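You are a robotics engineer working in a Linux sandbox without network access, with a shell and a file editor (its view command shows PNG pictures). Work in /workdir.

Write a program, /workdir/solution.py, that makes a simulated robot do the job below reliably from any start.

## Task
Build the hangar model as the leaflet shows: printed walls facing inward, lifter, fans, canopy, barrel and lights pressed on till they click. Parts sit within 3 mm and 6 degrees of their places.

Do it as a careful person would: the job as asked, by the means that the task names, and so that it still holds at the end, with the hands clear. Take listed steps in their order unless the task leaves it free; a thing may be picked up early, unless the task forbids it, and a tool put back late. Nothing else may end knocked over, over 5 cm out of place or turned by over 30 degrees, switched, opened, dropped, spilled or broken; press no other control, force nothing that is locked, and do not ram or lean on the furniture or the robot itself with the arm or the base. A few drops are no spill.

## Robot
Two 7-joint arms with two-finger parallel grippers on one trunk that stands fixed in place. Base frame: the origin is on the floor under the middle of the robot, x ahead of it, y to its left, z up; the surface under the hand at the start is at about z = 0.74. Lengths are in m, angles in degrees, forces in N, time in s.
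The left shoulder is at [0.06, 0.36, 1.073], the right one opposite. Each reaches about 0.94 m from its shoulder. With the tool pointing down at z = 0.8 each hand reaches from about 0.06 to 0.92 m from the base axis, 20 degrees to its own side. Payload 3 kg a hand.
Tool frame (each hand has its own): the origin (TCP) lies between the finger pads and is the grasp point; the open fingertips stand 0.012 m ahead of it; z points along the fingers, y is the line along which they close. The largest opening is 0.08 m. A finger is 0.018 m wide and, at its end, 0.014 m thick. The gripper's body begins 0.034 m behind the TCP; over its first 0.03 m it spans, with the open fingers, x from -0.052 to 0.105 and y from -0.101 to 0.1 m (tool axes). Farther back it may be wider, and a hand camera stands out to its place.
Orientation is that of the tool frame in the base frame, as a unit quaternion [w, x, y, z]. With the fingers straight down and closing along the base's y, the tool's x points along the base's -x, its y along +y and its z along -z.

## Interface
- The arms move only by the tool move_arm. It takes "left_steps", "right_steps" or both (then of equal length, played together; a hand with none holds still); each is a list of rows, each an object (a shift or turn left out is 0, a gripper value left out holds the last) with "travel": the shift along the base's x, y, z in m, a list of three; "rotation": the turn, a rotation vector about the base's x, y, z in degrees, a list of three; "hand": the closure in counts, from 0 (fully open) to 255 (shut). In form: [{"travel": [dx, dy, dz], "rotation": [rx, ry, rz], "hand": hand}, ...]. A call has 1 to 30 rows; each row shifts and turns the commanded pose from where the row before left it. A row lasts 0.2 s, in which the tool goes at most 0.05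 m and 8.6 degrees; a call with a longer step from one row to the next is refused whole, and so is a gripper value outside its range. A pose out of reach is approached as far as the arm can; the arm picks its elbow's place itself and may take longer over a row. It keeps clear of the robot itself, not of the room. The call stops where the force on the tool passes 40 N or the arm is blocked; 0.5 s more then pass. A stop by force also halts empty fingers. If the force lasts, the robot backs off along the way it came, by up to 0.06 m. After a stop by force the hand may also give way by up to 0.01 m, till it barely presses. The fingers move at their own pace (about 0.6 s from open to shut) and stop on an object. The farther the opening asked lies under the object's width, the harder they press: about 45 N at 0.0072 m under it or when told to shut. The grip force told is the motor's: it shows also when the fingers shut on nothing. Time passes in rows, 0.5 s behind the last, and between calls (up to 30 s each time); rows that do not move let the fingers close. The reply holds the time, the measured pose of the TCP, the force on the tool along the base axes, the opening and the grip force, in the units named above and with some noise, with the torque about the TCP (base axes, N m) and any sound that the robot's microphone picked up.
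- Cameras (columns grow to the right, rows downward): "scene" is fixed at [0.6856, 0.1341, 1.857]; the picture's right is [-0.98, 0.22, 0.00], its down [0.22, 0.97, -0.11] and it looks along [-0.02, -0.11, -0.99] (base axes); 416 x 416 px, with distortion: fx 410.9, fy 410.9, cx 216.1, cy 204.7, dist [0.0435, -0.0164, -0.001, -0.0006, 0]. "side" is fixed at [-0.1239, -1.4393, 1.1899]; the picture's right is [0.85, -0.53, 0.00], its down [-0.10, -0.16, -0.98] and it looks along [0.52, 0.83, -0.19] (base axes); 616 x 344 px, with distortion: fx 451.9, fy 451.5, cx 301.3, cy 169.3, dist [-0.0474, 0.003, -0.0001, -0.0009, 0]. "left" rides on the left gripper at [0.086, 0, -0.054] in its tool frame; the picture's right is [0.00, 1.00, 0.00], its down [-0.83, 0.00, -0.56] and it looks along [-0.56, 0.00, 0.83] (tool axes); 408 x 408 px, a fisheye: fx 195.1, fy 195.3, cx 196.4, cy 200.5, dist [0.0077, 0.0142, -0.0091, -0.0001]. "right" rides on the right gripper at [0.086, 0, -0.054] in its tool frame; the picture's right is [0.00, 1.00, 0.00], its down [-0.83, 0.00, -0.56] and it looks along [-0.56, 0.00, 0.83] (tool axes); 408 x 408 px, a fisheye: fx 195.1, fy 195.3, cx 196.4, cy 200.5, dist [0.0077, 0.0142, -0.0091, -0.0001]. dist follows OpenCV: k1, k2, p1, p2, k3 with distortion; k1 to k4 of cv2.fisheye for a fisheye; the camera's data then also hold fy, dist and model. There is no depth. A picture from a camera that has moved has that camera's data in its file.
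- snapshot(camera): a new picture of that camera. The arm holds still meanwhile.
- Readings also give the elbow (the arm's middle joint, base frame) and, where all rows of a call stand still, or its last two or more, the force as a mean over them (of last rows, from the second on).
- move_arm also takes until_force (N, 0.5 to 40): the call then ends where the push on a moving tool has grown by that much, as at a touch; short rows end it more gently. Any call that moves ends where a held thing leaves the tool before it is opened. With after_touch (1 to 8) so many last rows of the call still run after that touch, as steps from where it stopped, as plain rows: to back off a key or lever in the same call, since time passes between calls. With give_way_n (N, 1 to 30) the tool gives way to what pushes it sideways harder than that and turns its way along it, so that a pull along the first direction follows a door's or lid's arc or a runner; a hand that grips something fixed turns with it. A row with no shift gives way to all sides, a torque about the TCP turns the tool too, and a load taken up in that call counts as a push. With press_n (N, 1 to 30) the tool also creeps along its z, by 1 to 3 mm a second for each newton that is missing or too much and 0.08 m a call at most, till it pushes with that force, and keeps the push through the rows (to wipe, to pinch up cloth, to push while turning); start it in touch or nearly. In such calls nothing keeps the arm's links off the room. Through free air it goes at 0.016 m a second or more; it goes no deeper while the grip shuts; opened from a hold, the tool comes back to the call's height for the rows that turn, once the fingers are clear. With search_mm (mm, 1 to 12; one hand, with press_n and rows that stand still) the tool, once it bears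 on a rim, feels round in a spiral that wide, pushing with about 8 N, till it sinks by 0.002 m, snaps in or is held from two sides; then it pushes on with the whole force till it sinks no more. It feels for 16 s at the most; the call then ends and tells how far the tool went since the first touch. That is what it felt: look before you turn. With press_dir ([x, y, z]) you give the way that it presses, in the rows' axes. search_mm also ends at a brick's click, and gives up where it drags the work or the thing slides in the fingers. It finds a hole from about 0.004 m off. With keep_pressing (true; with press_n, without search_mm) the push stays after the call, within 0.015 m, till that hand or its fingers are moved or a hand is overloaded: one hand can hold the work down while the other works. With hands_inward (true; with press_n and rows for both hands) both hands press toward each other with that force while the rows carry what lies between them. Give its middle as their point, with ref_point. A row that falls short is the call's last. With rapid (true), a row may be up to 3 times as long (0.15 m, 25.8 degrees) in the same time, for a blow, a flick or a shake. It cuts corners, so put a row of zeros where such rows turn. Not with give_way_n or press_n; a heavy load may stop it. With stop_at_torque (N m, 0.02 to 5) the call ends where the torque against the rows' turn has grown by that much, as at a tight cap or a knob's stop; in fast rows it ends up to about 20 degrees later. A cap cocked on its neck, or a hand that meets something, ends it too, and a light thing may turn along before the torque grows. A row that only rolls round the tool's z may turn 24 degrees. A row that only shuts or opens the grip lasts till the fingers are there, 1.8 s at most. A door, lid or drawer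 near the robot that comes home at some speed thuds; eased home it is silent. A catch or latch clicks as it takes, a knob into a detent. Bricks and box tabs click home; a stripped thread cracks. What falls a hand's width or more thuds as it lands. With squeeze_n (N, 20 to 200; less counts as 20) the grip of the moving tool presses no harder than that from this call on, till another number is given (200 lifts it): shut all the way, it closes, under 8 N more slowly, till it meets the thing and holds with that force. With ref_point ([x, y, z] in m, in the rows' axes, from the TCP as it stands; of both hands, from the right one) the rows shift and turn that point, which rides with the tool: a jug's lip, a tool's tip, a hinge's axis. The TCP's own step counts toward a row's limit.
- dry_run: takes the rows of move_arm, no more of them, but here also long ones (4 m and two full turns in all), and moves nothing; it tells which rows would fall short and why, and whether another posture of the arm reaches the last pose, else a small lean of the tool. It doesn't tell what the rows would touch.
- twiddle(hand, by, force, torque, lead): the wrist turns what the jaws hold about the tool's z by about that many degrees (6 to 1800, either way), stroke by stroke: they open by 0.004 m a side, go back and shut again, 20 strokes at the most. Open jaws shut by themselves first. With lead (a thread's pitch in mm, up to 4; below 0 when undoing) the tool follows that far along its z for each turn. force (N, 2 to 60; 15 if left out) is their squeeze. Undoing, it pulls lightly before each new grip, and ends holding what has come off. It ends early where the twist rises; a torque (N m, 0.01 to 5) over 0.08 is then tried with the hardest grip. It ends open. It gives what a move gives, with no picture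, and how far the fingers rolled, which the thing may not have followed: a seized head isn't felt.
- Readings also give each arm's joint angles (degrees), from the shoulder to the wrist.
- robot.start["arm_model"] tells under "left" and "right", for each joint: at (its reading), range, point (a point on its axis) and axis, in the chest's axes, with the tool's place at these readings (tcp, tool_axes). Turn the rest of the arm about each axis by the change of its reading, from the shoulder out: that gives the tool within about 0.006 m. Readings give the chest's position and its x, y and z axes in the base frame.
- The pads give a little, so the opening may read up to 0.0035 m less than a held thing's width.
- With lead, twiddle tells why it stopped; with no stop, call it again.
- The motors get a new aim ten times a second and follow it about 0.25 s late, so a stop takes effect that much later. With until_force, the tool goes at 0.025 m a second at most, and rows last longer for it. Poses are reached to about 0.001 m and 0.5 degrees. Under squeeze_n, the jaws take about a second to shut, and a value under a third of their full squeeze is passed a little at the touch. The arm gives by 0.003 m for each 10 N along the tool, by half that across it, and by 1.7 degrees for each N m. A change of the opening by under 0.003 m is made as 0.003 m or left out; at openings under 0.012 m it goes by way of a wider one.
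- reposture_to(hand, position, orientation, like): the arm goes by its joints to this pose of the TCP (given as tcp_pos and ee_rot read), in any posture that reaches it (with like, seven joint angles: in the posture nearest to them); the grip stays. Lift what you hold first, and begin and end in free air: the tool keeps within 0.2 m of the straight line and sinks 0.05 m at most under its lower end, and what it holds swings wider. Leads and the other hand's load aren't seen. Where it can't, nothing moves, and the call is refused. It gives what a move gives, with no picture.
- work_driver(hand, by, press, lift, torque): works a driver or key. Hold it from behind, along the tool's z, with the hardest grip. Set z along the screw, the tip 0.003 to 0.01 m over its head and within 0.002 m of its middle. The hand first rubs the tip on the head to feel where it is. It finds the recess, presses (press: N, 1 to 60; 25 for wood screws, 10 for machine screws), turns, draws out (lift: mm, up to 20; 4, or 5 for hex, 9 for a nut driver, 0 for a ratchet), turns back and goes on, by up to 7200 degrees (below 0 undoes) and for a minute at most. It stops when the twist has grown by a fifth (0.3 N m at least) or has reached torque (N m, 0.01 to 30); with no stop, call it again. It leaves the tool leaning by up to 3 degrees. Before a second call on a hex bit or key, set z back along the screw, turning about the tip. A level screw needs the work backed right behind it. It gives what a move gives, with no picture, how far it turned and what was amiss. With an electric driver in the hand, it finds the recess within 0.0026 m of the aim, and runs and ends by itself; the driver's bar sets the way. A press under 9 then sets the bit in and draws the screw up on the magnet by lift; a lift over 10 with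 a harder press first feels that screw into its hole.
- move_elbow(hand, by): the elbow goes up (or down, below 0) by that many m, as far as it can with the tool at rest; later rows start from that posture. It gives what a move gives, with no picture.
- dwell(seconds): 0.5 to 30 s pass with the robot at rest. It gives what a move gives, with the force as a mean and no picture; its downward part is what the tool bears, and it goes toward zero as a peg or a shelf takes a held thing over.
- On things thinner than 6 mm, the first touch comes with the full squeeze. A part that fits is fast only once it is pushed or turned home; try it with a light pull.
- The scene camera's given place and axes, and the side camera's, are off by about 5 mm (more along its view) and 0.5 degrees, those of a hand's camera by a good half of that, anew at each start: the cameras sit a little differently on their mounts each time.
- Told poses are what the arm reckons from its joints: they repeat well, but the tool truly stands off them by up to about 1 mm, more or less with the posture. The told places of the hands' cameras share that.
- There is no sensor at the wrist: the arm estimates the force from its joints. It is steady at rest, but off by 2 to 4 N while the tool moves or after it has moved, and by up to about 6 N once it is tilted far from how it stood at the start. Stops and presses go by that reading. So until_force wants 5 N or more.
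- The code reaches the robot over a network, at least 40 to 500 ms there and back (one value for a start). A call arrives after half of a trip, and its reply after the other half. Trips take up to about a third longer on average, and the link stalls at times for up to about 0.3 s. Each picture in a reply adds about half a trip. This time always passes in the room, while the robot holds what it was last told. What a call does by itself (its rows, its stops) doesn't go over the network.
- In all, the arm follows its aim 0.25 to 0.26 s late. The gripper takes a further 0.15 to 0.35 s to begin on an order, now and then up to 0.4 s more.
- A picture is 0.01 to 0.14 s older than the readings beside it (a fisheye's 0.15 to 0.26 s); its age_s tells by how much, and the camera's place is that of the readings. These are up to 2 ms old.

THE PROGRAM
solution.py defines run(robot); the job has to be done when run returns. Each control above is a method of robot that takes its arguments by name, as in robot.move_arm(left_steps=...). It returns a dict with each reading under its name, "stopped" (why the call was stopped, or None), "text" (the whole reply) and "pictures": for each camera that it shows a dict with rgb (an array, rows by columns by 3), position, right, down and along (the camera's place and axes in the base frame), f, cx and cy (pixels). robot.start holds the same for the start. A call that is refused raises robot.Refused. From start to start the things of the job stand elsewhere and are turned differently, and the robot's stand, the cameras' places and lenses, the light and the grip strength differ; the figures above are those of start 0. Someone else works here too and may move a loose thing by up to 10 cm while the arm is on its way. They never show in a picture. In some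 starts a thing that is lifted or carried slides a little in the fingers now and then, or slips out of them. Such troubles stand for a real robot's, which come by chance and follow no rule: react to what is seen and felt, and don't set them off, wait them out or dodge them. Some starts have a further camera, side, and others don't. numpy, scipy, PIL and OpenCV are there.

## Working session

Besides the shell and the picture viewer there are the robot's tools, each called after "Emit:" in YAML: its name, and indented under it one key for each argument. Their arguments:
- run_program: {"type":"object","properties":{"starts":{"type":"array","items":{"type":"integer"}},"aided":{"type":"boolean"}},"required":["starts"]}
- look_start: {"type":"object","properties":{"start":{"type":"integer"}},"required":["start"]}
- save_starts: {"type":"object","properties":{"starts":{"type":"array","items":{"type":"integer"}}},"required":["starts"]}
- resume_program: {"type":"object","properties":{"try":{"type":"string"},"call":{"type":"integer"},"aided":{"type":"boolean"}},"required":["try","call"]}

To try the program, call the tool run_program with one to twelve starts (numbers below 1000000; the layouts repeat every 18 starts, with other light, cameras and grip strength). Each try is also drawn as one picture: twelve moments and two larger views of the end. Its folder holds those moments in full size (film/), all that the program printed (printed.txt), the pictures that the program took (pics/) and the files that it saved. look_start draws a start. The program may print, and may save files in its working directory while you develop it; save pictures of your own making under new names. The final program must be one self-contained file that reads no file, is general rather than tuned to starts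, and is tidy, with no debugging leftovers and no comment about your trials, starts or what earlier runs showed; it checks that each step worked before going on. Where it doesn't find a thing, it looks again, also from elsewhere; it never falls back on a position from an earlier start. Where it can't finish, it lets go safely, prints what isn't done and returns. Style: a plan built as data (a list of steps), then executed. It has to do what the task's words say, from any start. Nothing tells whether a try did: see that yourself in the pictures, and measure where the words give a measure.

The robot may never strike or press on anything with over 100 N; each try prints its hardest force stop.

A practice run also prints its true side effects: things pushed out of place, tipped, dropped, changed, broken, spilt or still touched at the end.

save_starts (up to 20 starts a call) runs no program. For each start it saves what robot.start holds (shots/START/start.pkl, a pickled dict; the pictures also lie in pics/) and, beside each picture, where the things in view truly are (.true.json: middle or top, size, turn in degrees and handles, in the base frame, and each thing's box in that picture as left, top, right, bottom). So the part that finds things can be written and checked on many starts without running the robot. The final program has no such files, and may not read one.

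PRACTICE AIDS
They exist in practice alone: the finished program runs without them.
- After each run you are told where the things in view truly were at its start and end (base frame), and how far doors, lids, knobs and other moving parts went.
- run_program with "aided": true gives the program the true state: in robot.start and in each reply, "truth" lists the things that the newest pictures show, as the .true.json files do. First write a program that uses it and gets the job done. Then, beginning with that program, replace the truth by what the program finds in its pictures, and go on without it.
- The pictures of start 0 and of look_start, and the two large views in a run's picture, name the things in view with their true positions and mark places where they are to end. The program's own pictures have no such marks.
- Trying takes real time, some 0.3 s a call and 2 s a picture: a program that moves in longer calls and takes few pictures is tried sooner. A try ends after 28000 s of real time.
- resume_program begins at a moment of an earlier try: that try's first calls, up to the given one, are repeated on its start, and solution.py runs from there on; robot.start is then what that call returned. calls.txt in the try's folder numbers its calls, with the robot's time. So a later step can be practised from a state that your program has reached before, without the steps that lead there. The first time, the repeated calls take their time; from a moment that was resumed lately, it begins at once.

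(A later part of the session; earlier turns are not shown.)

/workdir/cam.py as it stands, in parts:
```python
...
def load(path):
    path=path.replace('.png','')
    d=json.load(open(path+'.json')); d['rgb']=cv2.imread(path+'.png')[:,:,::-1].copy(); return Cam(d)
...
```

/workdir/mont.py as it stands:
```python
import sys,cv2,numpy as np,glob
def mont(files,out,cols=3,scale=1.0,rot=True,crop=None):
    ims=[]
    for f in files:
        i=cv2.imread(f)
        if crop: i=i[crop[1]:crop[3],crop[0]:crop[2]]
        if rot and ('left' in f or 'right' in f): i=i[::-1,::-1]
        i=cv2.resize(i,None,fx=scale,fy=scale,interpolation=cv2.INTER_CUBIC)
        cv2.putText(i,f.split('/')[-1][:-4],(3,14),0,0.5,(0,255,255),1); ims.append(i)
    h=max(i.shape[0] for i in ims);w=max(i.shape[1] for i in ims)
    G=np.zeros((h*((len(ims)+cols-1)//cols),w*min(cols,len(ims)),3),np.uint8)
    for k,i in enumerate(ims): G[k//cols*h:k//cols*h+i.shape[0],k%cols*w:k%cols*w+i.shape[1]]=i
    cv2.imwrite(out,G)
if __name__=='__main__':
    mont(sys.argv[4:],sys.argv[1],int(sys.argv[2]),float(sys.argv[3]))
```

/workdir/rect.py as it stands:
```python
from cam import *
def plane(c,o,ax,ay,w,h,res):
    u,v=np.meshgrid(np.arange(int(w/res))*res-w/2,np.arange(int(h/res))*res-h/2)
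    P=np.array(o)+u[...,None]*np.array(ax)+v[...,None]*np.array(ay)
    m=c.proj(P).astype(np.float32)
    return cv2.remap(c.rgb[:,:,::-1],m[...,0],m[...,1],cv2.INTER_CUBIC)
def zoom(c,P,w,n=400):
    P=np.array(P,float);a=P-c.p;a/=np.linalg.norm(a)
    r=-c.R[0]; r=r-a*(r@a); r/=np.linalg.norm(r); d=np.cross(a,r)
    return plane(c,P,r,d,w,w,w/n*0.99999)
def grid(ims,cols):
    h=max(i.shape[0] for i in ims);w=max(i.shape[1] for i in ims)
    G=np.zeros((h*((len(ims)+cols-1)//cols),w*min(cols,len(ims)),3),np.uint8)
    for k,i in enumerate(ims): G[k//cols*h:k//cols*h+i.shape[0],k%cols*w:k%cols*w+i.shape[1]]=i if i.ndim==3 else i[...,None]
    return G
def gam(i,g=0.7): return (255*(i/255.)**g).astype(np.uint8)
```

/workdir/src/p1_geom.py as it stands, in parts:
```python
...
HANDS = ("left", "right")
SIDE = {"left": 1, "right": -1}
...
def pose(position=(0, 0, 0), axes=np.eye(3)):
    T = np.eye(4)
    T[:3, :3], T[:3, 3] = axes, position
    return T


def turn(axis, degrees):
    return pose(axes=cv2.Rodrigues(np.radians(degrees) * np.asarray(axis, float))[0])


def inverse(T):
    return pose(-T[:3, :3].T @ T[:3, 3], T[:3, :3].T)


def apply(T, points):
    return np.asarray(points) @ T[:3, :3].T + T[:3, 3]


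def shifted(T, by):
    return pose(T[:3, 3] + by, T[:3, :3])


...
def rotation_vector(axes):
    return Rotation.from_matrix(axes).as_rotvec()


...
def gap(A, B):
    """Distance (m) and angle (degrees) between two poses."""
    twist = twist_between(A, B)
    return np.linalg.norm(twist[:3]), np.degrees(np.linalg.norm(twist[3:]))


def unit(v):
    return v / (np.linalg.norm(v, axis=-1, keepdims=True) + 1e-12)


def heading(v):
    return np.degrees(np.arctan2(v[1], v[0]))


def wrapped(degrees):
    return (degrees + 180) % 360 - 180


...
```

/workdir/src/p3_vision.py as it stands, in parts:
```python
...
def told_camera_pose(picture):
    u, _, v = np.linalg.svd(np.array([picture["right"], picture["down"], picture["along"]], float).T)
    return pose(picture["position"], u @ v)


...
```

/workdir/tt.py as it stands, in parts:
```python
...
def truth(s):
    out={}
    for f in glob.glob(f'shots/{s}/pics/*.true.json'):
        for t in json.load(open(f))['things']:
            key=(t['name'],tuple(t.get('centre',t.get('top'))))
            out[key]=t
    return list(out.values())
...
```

```bash
cd /workdir
cat > src/p5_arm.py <<'E'


# ---------------------------------------------------------------- the arms

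DOWN = turn(Y, 180)
ROW_TRAVEL, ROW_TURN, MAX_ROWS = 0.04, 8.0, 30
FULL_OPENING = 0.08


class Trouble(Exception):
    """Something went otherwise than planned; the step is tried again from what is seen."""


def tool_pose(position, yaw=0.0, pitch=0.0):
    """Fingers down; the camera looks toward the yaw, and the pitch swings the fingers that way."""
    return pose(position) @ turn(Z, yaw) @ turn(Y, -pitch) @ DOWN


def lean_and_yaw(T):
    """Splits a tool's orientation into its lean from straight down (a rotation vector) and its yaw."""
    axis = np.cross(-Z, T[:3, 2])
    lean = unit(axis) * np.arctan2(np.linalg.norm(axis), -T[2, 2])
    return lean, heading(cv2.Rodrigues(-lean)[0] @ -T[:3, 0])


class Arm:
    def __init__(self, robot, hand):
        self.robot, self.hand, self.side = robot, hand, SIDE[hand]
        self.reply = robot.start
        self.aim = self.tool
        self.mount = inverse(self.tool) @ told_camera_pose(robot.snapshot(camera=hand)["pictures"][hand])
        self.correction = np.eye(4)
        self.heard = []
        model = robot.start["arm_model"][hand] if "arm_model" in robot.start else None
        self.shoulder = np.array([0.06, 0.36 * self.side, 1.073])

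    @property
    def tool(self):
        w, x, y, z = self.reply[self.hand + "_ee_rot"]
        return pose(self.reply[self.hand + "_tcp_pos"], Rotation.from_quat([x, y, z, w]).as_matrix())

    @property
    def opening(self):
        return self.reply[self.hand + "_opening"]

    def unwound(self, T):
        lean, yaw = lean_and_yaw(T)
        middle = heading(T[:3, 3] - 0.207 * T[:3, 2] - self.shoulder) - 45 * self.side
        return np.r_[T[:3, 3], lean, middle + wrapped(yaw - middle)]

    def between(self, A, B, travel=ROW_TRAVEL, swing=ROW_TURN):
        a, b = self.unwound(A), self.unwound(B)
        angle = np.degrees(np.linalg.norm(b[3:6] - a[3:6])) + abs(b[6] - a[6])
        n = int(np.ceil(max(np.linalg.norm(b[:3] - a[:3]) / travel, angle / swing, 1)))
        return [pose(c[:3], cv2.Rodrigues(c[3:6])[0]) @ turn(Z, c[6]) @ DOWN for c in np.linspace(a, b, n + 1)[1:]]

    def rows(self, poses):
        return [{"travel": (B[:3, 3] - A[:3, 3]).tolist(),
                 "rotation": np.degrees(rotation_vector(B[:3, :3] @ A[:3, :3].T)).tolist()}
                for A, B in zip([self.aim] + poses, poses)]

    def move(self, *waypoints, travel=ROW_TRAVEL, rest=0):
        poses = [self.aim]
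        for T in waypoints:
            poses += self.between(poses[-1], T, travel)
        poses = poses[1:] + poses[-1:] * rest
        for k in range(0, len(poses), MAX_ROWS):
            part = poses[k:k + MAX_ROWS]
            self.reply = self.robot.move_arm(**{self.hand + "_steps": self.rows(part)})
            self.aim = part[-1]
            d, a = gap(self.aim, self.tool)
            if self.reply["stopped"] or d > 0.005 or a > 3:
                self.aim = self.tool
                return False
        return True
E
cat src/p1_geom.py src/p3_vision.py src/p5_arm.py > solution.py; cat >> solution.py <<'E'
import json
def run(robot):
    arms={h:Arm(robot,h) for h in HANDS}; log=[]; truth={}
    def note(o):
        for t in o.get('truth',[]):
            if 'centre' in t: truth[(t['name'],)+tuple(np.round(t['centre'],2))]=t
    note(robot.start)
    def snap(a,tag):
        o=robot.snapshot(camera=a.hand); note(o)
        log.append(dict(hand=a.hand,tag=tag,pos=list(map(float,o['pictures'][a.hand]['position'])),tool=a.tool.tolist(),aim=a.aim.tolist(),joints=a.reply[a.hand+'_joint angles'],truth=o.get('truth')))
    park=lambda a:a.move(tool_pose((.36,.48*a.side,1.03),20*a.side))
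    park(arms['right'])
    hold=[t for t in robot.start['truth'] if 'pipe' in t['name']][0]['centre']; bx,by=hold[0]-.035,hold[1]-.275
    for h in HANDS:
        a=arms[h]; s=a.side
        for x,y,yaw in ((.52,.42,0),(.76,.42,0),(.74,.14,-15),(.52,.12,-15)):
            a.move(tool_pose((x,y*s,.96),yaw*s),rest=2); snap(a,'survey')
        for dx,z,yaw,pitch in ((0,.9,-20,0),(0,.93,-25,30),(-.06,.9,-110,0),(-.07,.9,60,0),(-.11,.9,-25,-20)):
            a.move(tool_pose((bx+dx,by+.02*s,z),yaw*s,pitch),rest=2); snap(a,'cal')
        names=('pillar','pipe') if h=='left' else ('rail','light','hull','canopy','barrel','fan')
        done=[]
        for t in sorted(list(truth.values()),key=lambda t:t['centre'][1]*s):
            c=np.array(t['centre'])
            if not any(n in t['name'] for n in names) or any(np.linalg.norm(c-d)<.01 for d in done): continue
            done.append(c); az=heading(c-a.shoulder); far=np.linalg.norm((c-a.shoulder)[:2])
            z=.885 if h=='left' or c[1]>by-.24 else .845
            for back,sidew in ((-.035,.025),(.015,-.035)):
                p=c+apply(turn(Z,az),(-back-max(0,far-.75),sidew,0)); p[2]=z; p[0]=min(p[0],bx+.15) if abs(p[1]-by)<.34 else p[0]
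                a.move(tool_pose(p,az),rest=2); snap(a,t['name']+':%.3f:%.3f'%tuple(c[:2]))
            a.move(shifted(a.aim,(0,0,.89-z)))
        park(a)
    robot.snapshot(camera='scene')
    json.dump(log,open('log.json','w'))
E
```

```text
(no output)
```

Emit:
run_program:
  starts: [0,2,3,4,6,8,9,10,11,13,14,15]
  aided: true

```text
start 0: the program ran to its end; ended at 130 s after 107 calls; force stops 0; side effects: none; picture: runs/008_start0/film.png
truly, at the start (base frame, m): grooved pillar middle [0.69, 0.213, 0.785], turned -145.0 degrees; grooved pillar middle [0.924, 0.374, 0.751], turned 65.0 degrees; grooved pillar middle [0.564, 0.348, 0.785], turned -24.0 degrees; grooved pillar middle [0.711, 0.267, 0.785], turned -171.0 degrees; door wall panel middle [0.696, 0.335, 0.79], turned -90.0 degrees; pipe wall panel middle [0.748, 0.335, 0.79], turned -90.0 degrees; window wall panel middle [0.8, 0.335, 0.79], turned -90.0 degrees; corner rail middle [0.903, -0.28, 0.751], turned 5.0 degrees; warning light middle [0.57, 0.004, 0.76], turned -9.0 degrees; warning light middle [0.661, -0.205, 0.76], turned -77.0 degrees; lifter hull middle [0.606, -0.128, 0.763], turned 103.0 degrees; cockpit canopy middle [0.75, -0.328, 0.757], turned 108.0 degrees; fuel barrel middle [0.717, -0.374, 0.751], turned -37.0 degrees; lift fan middle [0.609, -0.292, 0.756], turned 30.0 degrees; lift fan middle [0.604, -0.209, 0.756], turned 130.0 degrees; slotted wall holder middle [0.748, 0.335, 0.76], turned -90.0 degrees
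truly, at the end (base frame, m): grooved pillar middle [0.69, 0.213, 0.785], turned -145.0 degrees; grooved pillar middle [0.924, 0.374, 0.751], turned 65.0 degrees; grooved pillar middle [0.564, 0.348, 0.785], turned -24.0 degrees; grooved pillar middle [0.711, 0.267, 0.785], turned -171.0 degrees; door wall panel middle [0.696, 0.335, 0.79], turned -90.0 degrees; pipe wall panel middle [0.748, 0.335, 0.79], turned -90.0 degrees; window wall panel middle [0.8, 0.335, 0.79], turned -90.0 degrees; corner rail middle [0.903, -0.28, 0.751], turned 5.0 degrees; warning light middle [0.57, 0.004, 0.76], turned -9.0 degrees; warning light middle [0.661, -0.205, 0.76], turned -77.0 degrees; lifter hull middle [0.606, -0.128, 0.763], turned 103.0 degrees; cockpit canopy middle [0.75, -0.328, 0.757], turned 108.0 degrees; fuel barrel middle [0.717, -0.374, 0.751], turned -37.0 degrees; lift fan middle [0.609, -0.292, 0.756], turned 30.0 degrees; lift fan middle [0.604, -0.209, 0.756], turned 130.0 degrees; needle oil bottle middle [0.675, -0.644, 0.771], turned -90.0 degrees

start 2: the program ran to its end; ended at 120 s after 107 calls; force stops 0; side effects: none; picture: runs/008_start2/film.png
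truly, at the start (base frame, m): grooved pillar middle [0.527, 0.341, 0.785], turned -109.0 degrees; grooved pillar middle [0.869, 0.227, 0.751], turned 104.0 degrees; grooved pillar middle [0.601, 0.276, 0.785], turned 35.0 degrees; grooved pillar middle [0.529, -0.014, 0.785], turned -136.0 degrees; door wall panel middle [0.646, 0.235, 0.79], turned -90.0 degrees; pipe wall panel middle [0.698, 0.235, 0.79], turned -90.0 degrees; window wall panel middle [0.75, 0.235, 0.79], turned -90.0 degrees; corner rail middle [0.736, -0.315, 0.755], turned -90.0 degrees; warning light middle [0.585, -0.281, 0.76], turned 62.0 degrees; warning light middle [0.515, -0.285, 0.76], turned -93.0 degrees; lifter hull middle [0.559, -0.22, 0.763], turned 89.0 degrees; cockpit canopy middle [0.552, -0.41, 0.757], turned 20.0 degrees; fuel barrel middle [0.562, -0.453, 0.756], turned -132.0 degrees; lift fan middle [0.644, -0.201, 0.756], turned -34.0 degrees; lift fan middle [0.641, -0.432, 0.756], turned 101.0 degrees; slotted wall holder middle [0.698, 0.235, 0.76], turned -90.0 degrees
truly, at the end (base frame, m): grooved pillar middle [0.527, 0.341, 0.785], turned -109.0 degrees; grooved pillar middle [0.869, 0.227, 0.751], turned 104.0 degrees; grooved pillar middle [0.601, 0.276, 0.785], turned 35.0 degrees; grooved pillar middle [0.529, -0.014, 0.785], turned -136.0 degrees; door wall panel middle [0.646, 0.235, 0.79], turned -90.0 degrees; pipe wall panel middle [0.698, 0.235, 0.79], turned -90.0 degrees; window wall panel middle [0.75, 0.235, 0.79], turned -90.0 degrees; corner rail middle [0.736, -0.315, 0.755], turned -90.0 degrees; warning light middle [0.585, -0.281, 0.76], turned 62.0 degrees; warning light middle [0.515, -0.285, 0.76], turned -93.0 degrees; lifter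 hull middle [0.559, -0.22, 0.763], turned 89.0 degrees; cockpit canopy middle [0.552, -0.41, 0.757], turned 20.0 degrees; fuel barrel middle [0.562, -0.453, 0.756], turned -132.0 degrees; lift fan middle [0.644, -0.201, 0.756], turned -34.0 degrees; lift fan middle [0.641, -0.432, 0.756], turned 101.0 degrees

start 3: the program ran to its end; ended at 123 s after 107 calls; force stops 0; side effects: none; picture: runs/008_start3/film.png
truly, at the start (base frame, m): grooved pillar middle [0.56, 0.408, 0.751], turned 155.0 degrees; grooved pillar middle [0.681, 0.423, 0.751], turned -94.0 degrees; grooved pillar middle [0.644, 0.176, 0.785], turned 149.0 degrees; grooved pillar middle [0.695, 0.309, 0.785], turned 69.0 degrees; door wall panel middle [0.696, 0.235, 0.79], turned -90.0 degrees; pipe wall panel middle [0.748, 0.235, 0.79], turned -90.0 degrees; window wall panel middle [0.8, 0.235, 0.79], turned -90.0 degrees; corner rail middle [0.786, -0.315, 0.755], turned -90.0 degrees; warning light middle [0.698, -0.331, 0.76], turned 4.0 degrees; warning light middle [0.633, -0.401, 0.76], turned -21.0 degrees; lifter hull middle [0.55, -0.25, 0.76], turned -143.0 degrees; cockpit canopy middle [0.708, -0.46, 0.75], turned 153.0 degrees; fuel barrel middle [0.643, -0.46, 0.755], turned -112.0 degrees; lift fan middle [0.664, -0.215, 0.756], turned -105.0 degrees; lift fan middle [0.685, -0.377, 0.756], turned 94.0 degrees; slotted wall holder middle [0.748, 0.235, 0.76], turned -90.0 degrees
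truly, at the end (base frame, m): grooved pillar middle [0.56, 0.408, 0.751], turned 155.0 degrees; grooved pillar middle [0.681, 0.423, 0.751], turned -94.0 degrees; grooved pillar middle [0.644, 0.176, 0.785], turned 149.0 degrees; grooved pillar middle [0.695, 0.309, 0.785], turned 69.0 degrees; door wall panel middle [0.696, 0.235, 0.79], turned -90.0 degrees; pipe wall panel middle [0.748, 0.235, 0.79], turned -90.0 degrees; window wall panel middle [0.8, 0.235, 0.79], turned -90.0 degrees; corner rail middle [0.786, -0.315, 0.755], turned -90.0 degrees; warning light middle [0.698, -0.331, 0.76], turned 4.0 degrees; warning light middle [0.633, -0.401, 0.76], turned -21.0 degrees; lifter hull middle [0.55, -0.25, 0.76], turned -143.0 degrees; cockpit canopy middle [0.708, -0.46, 0.75], turned 153.0 degrees; fuel barrel middle [0.643, -0.46, 0.755], turned -112.0 degrees; lift fan middle [0.664, -0.215, 0.756], turned -105.0 degrees; lift fan middle [0.685, -0.377, 0.756], turned 94.0 degrees

start 4: the program ran to its end; ended at 124 s after 107 calls; force stops 0; side effects: none; picture: runs/008_start4/film.png
truly, at the start (base frame, m): grooved pillar middle [0.737, 0.311, 0.785], turned -24.0 degrees; grooved pillar middle [0.527, 0.303, 0.785], turned 144.0 degrees; grooved pillar middle [0.532, 0.081, 0.785], turned 76.0 degrees; grooved pillar middle [0.465, 0.214, 0.751], turned 116.0 degrees; door wall panel middle [0.646, 0.235, 0.79], turned -90.0 degrees; pipe wall panel middle [0.698, 0.235, 0.79], turned -90.0 degrees; window wall panel middle [0.75, 0.235, 0.79], turned -90.0 degrees; corner rail middle [0.736, -0.315, 0.755], turned -90.0 degrees; warning light middle [0.643, -0.492, 0.748], turned -178.0 degrees; warning light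 middle [0.583, -0.374, 0.76], turned -91.0 degrees; lifter hull middle [0.535, -0.252, 0.763], turned -132.0 degrees; cockpit canopy middle [0.627, -0.277, 0.757], turned -163.0 degrees; fuel barrel middle [0.703, -0.39, 0.765], turned -90.0 degrees; lift fan middle [0.569, -0.456, 0.75], turned -13.0 degrees; lift fan middle [0.633, -0.211, 0.756], turned 84.0 degrees; slotted wall holder middle [0.698, 0.235, 0.76], turned -90.0 degrees
truly, at the end (base frame, m): grooved pillar middle [0.737, 0.311, 0.785], turned -24.0 degrees; grooved pillar middle [0.527, 0.303, 0.785], turned 144.0 degrees; grooved pillar middle [0.532, 0.081, 0.785], turned 76.0 degrees; grooved pillar middle [0.465, 0.214, 0.751], turned 116.0 degrees; door wall panel middle [0.646, 0.235, 0.79], turned -90.0 degrees; pipe wall panel middle [0.698, 0.235, 0.79], turned -90.0 degrees; window wall panel middle [0.75, 0.235, 0.79], turned -90.0 degrees; corner rail middle [0.736, -0.315, 0.755], turned -90.0 degrees; warning light middle [0.643, -0.492, 0.748], turned -178.0 degrees; warning light middle [0.583, -0.374, 0.76], turned -91.0 degrees; lifter hull middle [0.535, -0.252, 0.763], turned -132.0 degrees; cockpit canopy middle [0.627, -0.277, 0.757], turned -163.0 degrees; fuel barrel middle [0.703, -0.39, 0.765], turned -90.0 degrees; lift fan middle [0.569, -0.456, 0.75], turned -13.0 degrees; lift fan middle [0.633, -0.211, 0.756], turned 84.0 degrees

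start 6: the program ran to its end; ended at 138 s after 107 calls; force stops 0; side effects: none; picture: runs/008_start6/film.png
truly, at the start (base frame, m): grooved pillar middle [0.616, 0.352, 0.785], turned 88.0 degrees; grooved pillar middle [0.67, 0.45, 0.785], turned -156.0 degrees; grooved pillar middle [0.661, 0.231, 0.785], turned -84.0 degrees; grooved pillar middle [0.859, 0.288, 0.785], turned 146.0 degrees; door wall panel middle [0.696, 0.335, 0.79], turned -90.0 degrees; pipe wall panel middle [0.748, 0.335, 0.79], turned -90.0 degrees; window wall panel middle [0.8, 0.335, 0.79], turned -90.0 degrees; corner rail middle [0.86, -0.354, 0.751], turned 9.0 degrees; warning light middle [0.658, -0.115, 0.76], turned -19.0 degrees; warning light middle [0.741, -0.211, 0.76], turned -168.0 degrees; lifter hull middle [0.559, -0.028, 0.762], turned -87.0 degrees; cockpit canopy middle [0.59, -0.132, 0.757], turned -157.0 degrees; fuel barrel middle [0.638, -0.337, 0.761], turned 102.0 degrees; lift fan middle [0.841, -0.212, 0.756], turned 167.0 degrees; lift fan middle [0.716, -0.088, 0.756], turned 0.0 degrees; hangar base middle [0.713, 0.06, 0.802], turned -90.0 degrees
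truly, at the end (base frame, m): grooved pillar middle [0.616, 0.352, 0.785], turned 88.0 degrees; grooved pillar middle [0.67, 0.45, 0.785], turned -156.0 degrees; grooved pillar middle [0.661, 0.231, 0.785], turned -84.0 degrees; grooved pillar middle [0.859, 0.288, 0.785], turned 146.0 degrees; door wall panel middle [0.696, 0.335, 0.79], turned -90.0 degrees; pipe wall panel middle [0.748, 0.335, 0.79], turned -90.0 degrees; window wall panel middle [0.8, 0.335, 0.79], turned -90.0 degrees; corner rail middle [0.86, -0.354, 0.751], turned 9.0 degrees; warning light middle [0.658, -0.115, 0.76], turned -19.0 degrees; warning light middle [0.741, -0.211, 0.76], turned -168.0 degrees; lifter hull middle [0.559, -0.028, 0.762], turned -87.0 degrees; cockpit canopy middle [0.59, -0.132, 0.757], turned -157.0 degrees; fuel barrel middle [0.638, -0.337, 0.761], turned 102.0 degrees; lift fan middle [0.841, -0.212, 0.756], turned 167.0 degrees; lift fan middle [0.716, -0.088, 0.756], turned 0.0 degrees; needle oil bottle middle [0.675, -0.644, 0.771], turned -90.0 degrees

start 8: the program ran to its end; ended at 120 s after 107 calls; force stops 0; side effects: none; picture: runs/008_start8/film.png
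truly, at the start (base frame, m): grooved pillar middle [0.825, 0.3, 0.775], turned -3.0 degrees; grooved pillar middle [0.518, 0.287, 0.785], turned 163.0 degrees; grooved pillar middle [0.742, 0.363, 0.785], turned -8.0 degrees; grooved pillar middle [0.461, 0.341, 0.751], turned 160.0 degrees; door wall panel middle [0.646, 0.285, 0.79], turned -90.0 degrees; pipe wall panel middle [0.698, 0.285, 0.79], turned -90.0 degrees; window wall panel middle [0.75, 0.285, 0.79], turned -90.0 degrees; corner rail middle [0.735, -0.265, 0.755], turned -90.0 degrees; warning light middle [0.561, -0.341, 0.76], turned 21.0 degrees; warning light middle [0.629, -0.387, 0.76], turned -135.0 degrees; lifter hull middle [0.519, -0.221, 0.763], turned 98.0 degrees; cockpit canopy middle [0.506, -0.026, 0.754], turned 131.0 degrees; fuel barrel middle [0.645, -0.237, 0.761], turned 35.0 degrees; lift fan middle [0.824, -0.341, 0.746], turned 97.0 degrees; lift fan middle [0.592, -0.14, 0.756], turned -7.0 degrees; slotted wall holder middle [0.698, 0.285, 0.76], turned -90.0 degrees
truly, at the end (base frame, m): grooved pillar middle [0.825, 0.3, 0.775], turned -3.0 degrees; grooved pillar middle [0.518, 0.287, 0.785], turned 163.0 degrees; grooved pillar middle [0.742, 0.363, 0.785], turned -8.0 degrees; grooved pillar middle [0.461, 0.341, 0.751], turned 160.0 degrees; door wall panel middle [0.646, 0.285, 0.79], turned -90.0 degrees; pipe wall panel middle [0.698, 0.285, 0.79], turned -90.0 degrees; window wall panel middle [0.75, 0.285, 0.79], turned -90.0 degrees; corner rail middle [0.735, -0.265, 0.755], turned -90.0 degrees; warning light middle [0.561, -0.341, 0.76], turned 21.0 degrees; warning light middle [0.629, -0.387, 0.76], turned -135.0 degrees; lifter hull middle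 [0.519, -0.221, 0.763], turned 98.0 degrees; cockpit canopy middle [0.506, -0.026, 0.754], turned 131.0 degrees; fuel barrel middle [0.645, -0.237, 0.761], turned 35.0 degrees; lift fan middle [0.824, -0.341, 0.746], turned 97.0 degrees; lift fan middle [0.592, -0.14, 0.756], turned -7.0 degrees; needle oil bottle middle [0.625, -0.694, 0.771], turned -90.0 degrees

start 9: the program ran to its end; ended at 119 s after 107 calls; force stops 0; side effects: none; picture: runs/008_start9/film.png
truly, at the start (base frame, m): grooved pillar middle [0.603, 0.256, 0.785], turned -88.0 degrees; grooved pillar middle [0.686, 0.409, 0.785], turned -93.0 degrees; grooved pillar middle [0.579, 0.123, 0.785], turned -161.0 degrees; grooved pillar middle [0.593, 0.212, 0.785], turned -24.0 degrees; door wall panel middle [0.696, 0.335, 0.79], turned -90.0 degrees; pipe wall panel middle [0.748, 0.335, 0.79], turned -90.0 degrees; window wall panel middle [0.8, 0.335, 0.79], turned -90.0 degrees; corner rail middle [0.867, -0.352, 0.751], turned 41.0 degrees; warning light middle [0.601, -0.334, 0.76], turned -60.0 degrees; warning light middle [0.648, -0.321, 0.76], turned 17.0 degrees; lifter hull middle [0.635, -0.219, 0.763], turned 151.0 degrees; cockpit canopy middle [0.83, -0.202, 0.757], turned -131.0 degrees; fuel barrel middle [0.713, -0.452, 0.751], turned -93.0 degrees; lift fan middle [0.586, -0.026, 0.756], turned -41.0 degrees; lift fan middle [0.615, -0.093, 0.756], turned -2.0 degrees; slotted wall holder middle [0.748, 0.335, 0.76], turned -90.0 degrees
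truly, at the end (base frame, m): grooved pillar middle [0.603, 0.256, 0.785], turned -88.0 degrees; grooved pillar middle [0.686, 0.409, 0.785], turned -93.0 degrees; grooved pillar middle [0.579, 0.123, 0.785], turned -161.0 degrees; grooved pillar middle [0.593, 0.212, 0.785], turned -24.0 degrees; door wall panel middle [0.696, 0.335, 0.79], turned -90.0 degrees; pipe wall panel middle [0.748, 0.335, 0.79], turned -90.0 degrees; window wall panel middle [0.8, 0.335, 0.79], turned -90.0 degrees; corner rail middle [0.867, -0.352, 0.751], turned 41.0 degrees; warning light middle [0.601, -0.334, 0.76], turned -60.0 degrees; warning light middle [0.648, -0.321, 0.76], turned 17.0 degrees; lifter hull middle [0.635, -0.219, 0.763], turned 151.0 degrees; cockpit canopy middle [0.83, -0.202, 0.757], turned -131.0 degrees; fuel barrel middle [0.713, -0.452, 0.751], turned -93.0 degrees; lift fan middle [0.586, -0.026, 0.756], turned -41.0 degrees; lift fan middle [0.615, -0.093, 0.756], turned -2.0 degrees; needle oil bottle middle [0.675, -0.644, 0.771], turned -90.0 degrees

start 10: the program ran to its end; ended at 148 s after 107 calls; force stops 1, the hardest at 43 N; side effects: none; picture: runs/008_start10/film.png
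truly, at the start (base frame, m): grooved pillar middle [0.588, 0.287, 0.785], turned -63.0 degrees; grooved pillar middle [0.544, -0.007, 0.785], turned -31.0 degrees; grooved pillar middle [0.53, 0.191, 0.785], turned -84.0 degrees; grooved pillar middle [0.54, -0.056, 0.785], turned -85.0 degrees; door wall panel middle [0.646, 0.185, 0.79], turned -90.0 degrees; pipe wall panel middle [0.698, 0.185, 0.79], turned -90.0 degrees; window wall panel middle [0.75, 0.185, 0.79], turned -90.0 degrees; corner rail middle [0.736, -0.365, 0.755], turned -90.0 degrees; warning light middle [0.735, -0.501, 0.748], turned -7.0 degrees; warning light middle [0.611, -0.395, 0.76], turned 171.0 degrees; lifter hull middle [0.573, -0.292, 0.763], turned -100.0 degrees; cockpit canopy middle [0.625, -0.507, 0.753], turned -90.0 degrees; fuel barrel middle [0.862, -0.44, 0.751], turned -54.0 degrees; lift fan middle [0.548, -0.196, 0.756], turned 44.0 degrees; lift fan middle [0.618, -0.45, 0.756], turned -90.0 degrees; hangar base middle [0.663, -0.09, 0.802], turned -90.0 degrees
truly, at the end (base frame, m): grooved pillar middle [0.588, 0.287, 0.785], turned -63.0 degrees; grooved pillar middle [0.544, -0.007, 0.785], turned -31.0 degrees; grooved pillar middle [0.53, 0.191, 0.785], turned -84.0 degrees; grooved pillar middle [0.54, -0.056, 0.785], turned -85.0 degrees; door wall panel middle [0.646, 0.185, 0.79], turned -90.0 degrees; pipe wall panel middle [0.698, 0.185, 0.79], turned -90.0 degrees; window wall panel middle [0.75, 0.185, 0.79], turned -90.0 degrees; corner rail middle [0.736, -0.365, 0.755], turned -90.0 degrees; warning light middle [0.735, -0.501, 0.748], turned -7.0 degrees; warning light middle [0.611, -0.395, 0.76], turned 171.0 degrees; lifter hull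 middle [0.573, -0.292, 0.763], turned -100.0 degrees; cockpit canopy middle [0.625, -0.507, 0.753], turned -90.0 degrees; fuel barrel middle [0.862, -0.44, 0.751], turned -54.0 degrees; lift fan middle [0.548, -0.196, 0.756], turned 44.0 degrees; lift fan middle [0.618, -0.45, 0.756], turned -90.0 degrees

start 11: the program ran to its end; ended at 136 s after 107 calls; force stops 0; side effects: none; picture: runs/008_start11/film.png
truly, at the start (base frame, m): grooved pillar middle [0.862, 0.193, 0.751], turned 169.0 degrees; grooved pillar middle [0.527, 0.115, 0.785], turned -6.0 degrees; grooved pillar middle [0.621, 0.343, 0.785], turned 178.0 degrees; grooved pillar middle [0.528, 0.013, 0.785], turned -99.0 degrees; door wall panel middle [0.646, 0.235, 0.79], turned -90.0 degrees; pipe wall panel middle [0.698, 0.235, 0.79], turned -90.0 degrees; window wall panel middle [0.75, 0.235, 0.79], turned -90.0 degrees; corner rail middle [0.761, -0.493, 0.75], turned -45.0 degrees; warning light middle [0.561, -0.206, 0.76], turned -70.0 degrees; warning light middle [0.631, -0.296, 0.76], turned -95.0 degrees; lifter hull middle [0.506, -0.104, 0.762], turned 14.0 degrees; cockpit canopy middle [0.614, -0.252, 0.757], turned 72.0 degrees; fuel barrel middle [0.636, -0.204, 0.761], turned 63.0 degrees; lift fan middle [0.782, -0.34, 0.756], turned -77.0 degrees; lift fan middle [0.583, -0.435, 0.756], turned 60.0 degrees; slotted wall holder middle [0.698, 0.235, 0.76], turned -90.0 degrees
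truly, at the end (base frame, m): grooved pillar middle [0.862, 0.193, 0.751], turned 169.0 degrees; grooved pillar middle [0.527, 0.115, 0.785], turned -6.0 degrees; grooved pillar middle [0.621, 0.343, 0.785], turned 178.0 degrees; grooved pillar middle [0.528, 0.013, 0.785], turned -99.0 degrees; door wall panel middle [0.646, 0.235, 0.79], turned -90.0 degrees; pipe wall panel middle [0.698, 0.235, 0.79], turned -90.0 degrees; window wall panel middle [0.75, 0.235, 0.79], turned -90.0 degrees; corner rail middle [0.761, -0.493, 0.75], turned -45.0 degrees; warning light middle [0.561, -0.206, 0.76], turned -70.0 degrees; warning light middle [0.631, -0.296, 0.76], turned -95.0 degrees; lifter hull middle [0.506, -0.104, 0.762], turned 14.0 degrees; cockpit canopy middle [0.614, -0.252, 0.757], turned 72.0 degrees; fuel barrel middle [0.636, -0.204, 0.761], turned 63.0 degrees; lift fan middle [0.782, -0.34, 0.756], turned -77.0 degrees; lift fan middle [0.583, -0.435, 0.756], turned 60.0 degrees

start 13: the program ran to its end; ended at 119 s after 107 calls; force stops 0; side effects: none; picture: runs/008_start13/film.png
truly, at the start (base frame, m): grooved pillar middle [0.561, 0.15, 0.751], turned -100.0 degrees; grooved pillar middle [0.739, 0.171, 0.785], turned -98.0 degrees; grooved pillar middle [0.907, 0.359, 0.785], turned 150.0 degrees; grooved pillar middle [0.675, 0.285, 0.785], turned 30.0 degrees; door wall panel middle [0.746, 0.285, 0.79], turned -90.0 degrees; pipe wall panel middle [0.798, 0.285, 0.79], turned -90.0 degrees; window wall panel middle [0.85, 0.285, 0.79], turned -90.0 degrees; corner rail middle [0.836, -0.265, 0.755], turned -90.0 degrees; warning light middle [0.751, -0.137, 0.76], turned -44.0 degrees; warning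 light middle [0.684, -0.375, 0.76], turned 107.0 degrees; lifter hull middle [0.619, -0.202, 0.763], turned 3.0 degrees; cockpit canopy middle [0.736, -0.364, 0.757], turned 1.0 degrees; fuel barrel middle [0.803, -0.34, 0.765], turned -90.0 degrees; lift fan middle [0.636, -0.03, 0.756], turned -14.0 degrees; lift fan middle [0.72, -0.314, 0.756], turned 22.0 degrees; slotted wall holder middle [0.798, 0.285, 0.76], turned -90.0 degrees
truly, at the end (base frame, m): grooved pillar middle [0.561, 0.15, 0.751], turned -100.0 degrees; grooved pillar middle [0.739, 0.171, 0.785], turned -98.0 degrees; grooved pillar middle [0.907, 0.359, 0.785], turned 150.0 degrees; grooved pillar middle [0.675, 0.285, 0.785], turned 30.0 degrees; door wall panel middle [0.746, 0.285, 0.79], turned -90.0 degrees; pipe wall panel middle [0.798, 0.285, 0.79], turned -90.0 degrees; window wall panel middle [0.85, 0.285, 0.79], turned -90.0 degrees; corner rail middle [0.836, -0.265, 0.755], turned -90.0 degrees; warning light middle [0.751, -0.137, 0.76], turned -44.0 degrees; warning light middle [0.684, -0.375, 0.76], turned 107.0 degrees; lifter hull middle [0.619, -0.202, 0.763], turned 3.0 degrees; cockpit canopy middle [0.736, -0.364, 0.757], turned 1.0 degrees; fuel barrel middle [0.803, -0.34, 0.765], turned -90.0 degrees; lift fan middle [0.636, -0.03, 0.756], turned -14.0 degrees; lift fan middle [0.72, -0.314, 0.756], turned 22.0 degrees

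start 14: the program ran to its end; ended at 142 s after 107 calls; force stops 1, the hardest at 60 N; side effects: none; picture: runs/008_start14/film.png
truly, at the start (base frame, m): grooved pillar middle [0.715, 0.283, 0.785], turned -36.0 degrees; grooved pillar middle [0.613, 0.309, 0.785], turned 141.0 degrees; grooved pillar middle [0.454, 0.245, 0.751], turned 32.0 degrees; grooved pillar middle [0.534, 0.228, 0.785], turned -44.0 degrees; door wall panel middle [0.646, 0.185, 0.79], turned -90.0 degrees; pipe wall panel middle [0.698, 0.185, 0.79], turned -90.0 degrees; window wall panel middle [0.75, 0.185, 0.79], turned -90.0 degrees; corner rail middle [0.736, -0.365, 0.755], turned -90.0 degrees; warning light middle [0.601, -0.234, 0.76], turned 32.0 degrees; warning light middle [0.493, -0.161, 0.748], turned 93.0 degrees; lifter hull middle [0.505, -0.03, 0.762], turned 31.0 degrees; cockpit canopy middle [0.572, -0.428, 0.757], turned -135.0 degrees; fuel barrel middle [0.521, -0.213, 0.761], turned -22.0 degrees; lift fan middle [0.834, -0.344, 0.75], turned 112.0 degrees; lift fan middle [0.647, -0.351, 0.756], turned 65.0 degrees; hangar base middle [0.663, -0.09, 0.802], turned -90.0 degrees
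truly, at the end (base frame, m): grooved pillar middle [0.715, 0.283, 0.785], turned -36.0 degrees; grooved pillar middle [0.613, 0.309, 0.785], turned 141.0 degrees; grooved pillar middle [0.454, 0.245, 0.751], turned 32.0 degrees; grooved pillar middle [0.534, 0.228, 0.785], turned -44.0 degrees; door wall panel middle [0.646, 0.185, 0.79], turned -90.0 degrees; pipe wall panel middle [0.698, 0.185, 0.79], turned -90.0 degrees; window wall panel middle [0.75, 0.185, 0.79], turned -90.0 degrees; corner rail middle [0.736, -0.365, 0.755], turned -90.0 degrees; warning light middle [0.601, -0.234, 0.76], turned 32.0 degrees; warning light middle [0.493, -0.161, 0.748], turned 93.0 degrees; lifter hull middle [0.505, -0.03, 0.762], turned 31.0 degrees; cockpit canopy middle [0.572, -0.428, 0.757], turned -135.0 degrees; fuel barrel middle [0.521, -0.213, 0.761], turned -22.0 degrees; lift fan middle [0.834, -0.344, 0.75], turned 112.0 degrees; lift fan middle [0.647, -0.351, 0.756], turned 65.0 degrees

start 15: the program ran to its end; ended at 119 s after 107 calls; force stops 0; side effects: none; picture: runs/008_start15/film.png
truly, at the start (base frame, m): grooved pillar middle [0.577, 0.261, 0.785], turned 159.0 degrees; grooved pillar middle [0.807, 0.189, 0.785], turned 102.0 degrees; grooved pillar middle [0.472, -0.067, 0.751], turned 13.0 degrees; grooved pillar middle [0.577, 0.126, 0.785], turned 77.0 degrees; door wall panel middle [0.646, 0.235, 0.79], turned -90.0 degrees; pipe wall panel middle [0.698, 0.235, 0.79], turned -90.0 degrees; window wall panel middle [0.75, 0.235, 0.79], turned -90.0 degrees; corner rail middle [0.736, -0.315, 0.755], turned -90.0 degrees; warning light middle [0.551, -0.383, 0.76], turned 152.0 degrees; warning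 light middle [0.561, -0.189, 0.76], turned -162.0 degrees; lifter hull middle [0.581, -0.267, 0.763], turned 73.0 degrees; cockpit canopy middle [0.824, -0.383, 0.753], turned -17.0 degrees; fuel barrel middle [0.735, -0.456, 0.755], turned -120.0 degrees; lift fan middle [0.639, -0.385, 0.756], turned -96.0 degrees; lift fan middle [0.599, -0.415, 0.756], turned -123.0 degrees; slotted wall holder middle [0.698, 0.235, 0.76], turned -90.0 degrees
truly, at the end (base frame, m): grooved pillar middle [0.577, 0.261, 0.785], turned 159.0 degrees; grooved pillar middle [0.807, 0.189, 0.785], turned 102.0 degrees; grooved pillar middle [0.472, -0.067, 0.751], turned 13.0 degrees; grooved pillar middle [0.577, 0.126, 0.785], turned 77.0 degrees; door wall panel middle [0.646, 0.235, 0.79], turned -90.0 degrees; pipe wall panel middle [0.698, 0.235, 0.79], turned -90.0 degrees; window wall panel middle [0.75, 0.235, 0.79], turned -90.0 degrees; corner rail middle [0.736, -0.315, 0.755], turned -90.0 degrees; warning light middle [0.551, -0.383, 0.76], turned 152.0 degrees; warning light middle [0.561, -0.189, 0.76], turned -162.0 degrees; lifter hull middle [0.581, -0.267, 0.763], turned 73.0 degrees; cockpit canopy middle [0.824, -0.383, 0.753], turned -17.0 degrees; fuel barrel middle [0.735, -0.456, 0.755], turned -120.0 degrees; lift fan middle [0.639, -0.385, 0.756], turned -96.0 degrees; lift fan middle [0.599, -0.415, 0.756], turned -123.0 degrees
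```

```bash
cd /workdir
cat > data.py <<'E'
from dev import *
STARTS=[0,2,3,4,6,8,9,10,11,13,14,15]
def entries(s):
    d=f'/workdir/runs/008_start{s}'; log=json.load(open(d+'/log.json'))
    fs=[f for f in sorted(glob.glob(d+'/pics/*.png')) if ('left' in f or 'right' in f) and '000_' not in f][2:]
    assert len(fs)==len(log),(len(fs),len(log))
    for e,f in zip(log,fs): e['file']=f; e['tool']=np.array(e['tool']); e['aim']=np.array(e['aim'])
    return log
E
python3 -c "
from data import *
from mont import mont
for s in (10,14):
    L=entries(s)
    for e in L[:4]+L[18:23]: print(s,e['hand'],e['tag'][:10],e['tool'][:3,3],e['joints'])
L=entries(14)
mont([e['file'] for e in L if e['tag']=='survey']+sorted(glob.glob('runs/008_start14/pics/*scene.png'))[-1:]+sorted(glob.glob('runs/008_start10/pics/*scene.png'))[-1:],'v/a.png',5,.9)
"
```

```text
10 left survey [0.5203 0.4199 0.96  ] [-0.1, -4.8, -7.3, 142.3, -0.9, 42.4, -6.7]
10 left survey [0.7604 0.4202 0.9602] [-0.6, 33.4, -5.4, 87.3, 3.4, 59.4, -6.8]
10 left survey [0.7405 0.1398 0.9603] [16.4, 35.7, 2.0, 83.4, -1.6, 60.9, 3.9]
10 left survey [0.5201 0.1204 0.9603] [21.6, 3.7, 6.0, 131.8, -0.9, 44.5, 13.3]
10 left grooved pi [0.5671 0.2551 0.8848] [8.4, 12.1, 3.2, 134.1, -1.4, 33.6, 4.9]
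10 right survey [ 0.521  -0.4207  0.9601] [-0.4, -4.6, -7.2, 142.1, -0.2, 42.4, -7.3]
10 right survey [ 0.7605 -0.4203  0.9597] [-0.8, 33.5, -5.2, 87.3, 3.9, 59.4, -7.0]
10 right survey [ 0.7406 -0.1406  0.9598] [16.1, 35.5, 2.2, 83.7, -1.2, 60.5, 3.4]
10 right survey [ 0.5208 -0.1214  0.9595] [21.2, 3.7, 6.2, 132.0, -0.3, 44.0, 12.5]
14 left survey [0.5201 0.4203 0.96  ] [-2.2, -4.8, -5.2, 142.3, -0.6, 42.5, -6.9]
14 left survey [0.7602 0.4201 0.9601] [-2.0, 33.3, -3.6, 87.3, 2.3, 59.5, -6.2]
14 left survey [0.74   0.1399 0.96  ] [15.2, 35.7, 3.6, 83.3, -2.7, 61.2, 4.6]
14 left survey [0.5201 0.1208 0.96  ] [19.7, 3.6, 7.8, 132.0, -0.6, 44.2, 13.0]
14 left grooved pi [0.5932 0.2757 0.8843] [5.7, 15.2, 3.2, 129.5, -1.6, 35.4, 5.0]
14 right survey [ 0.52   -0.4198  0.9599] [6.4, -4.8, -13.8, 142.2, -1.8, 42.7, -6.2]
14 right survey [ 0.7603 -0.4198  0.96  ] [3.7, 33.7, -10.7, 87.3, 6.7, 59.5, -8.7]
14 right survey [ 0.7399 -0.1395  0.9602] [20.0, 35.5, -2.6, 83.7, 1.8, 60.7, 1.9]
14 right survey [ 0.5198 -0.1203  0.9601] [26.7, 3.6, 0.9, 131.9, -0.1, 44.3, 12.5]
```

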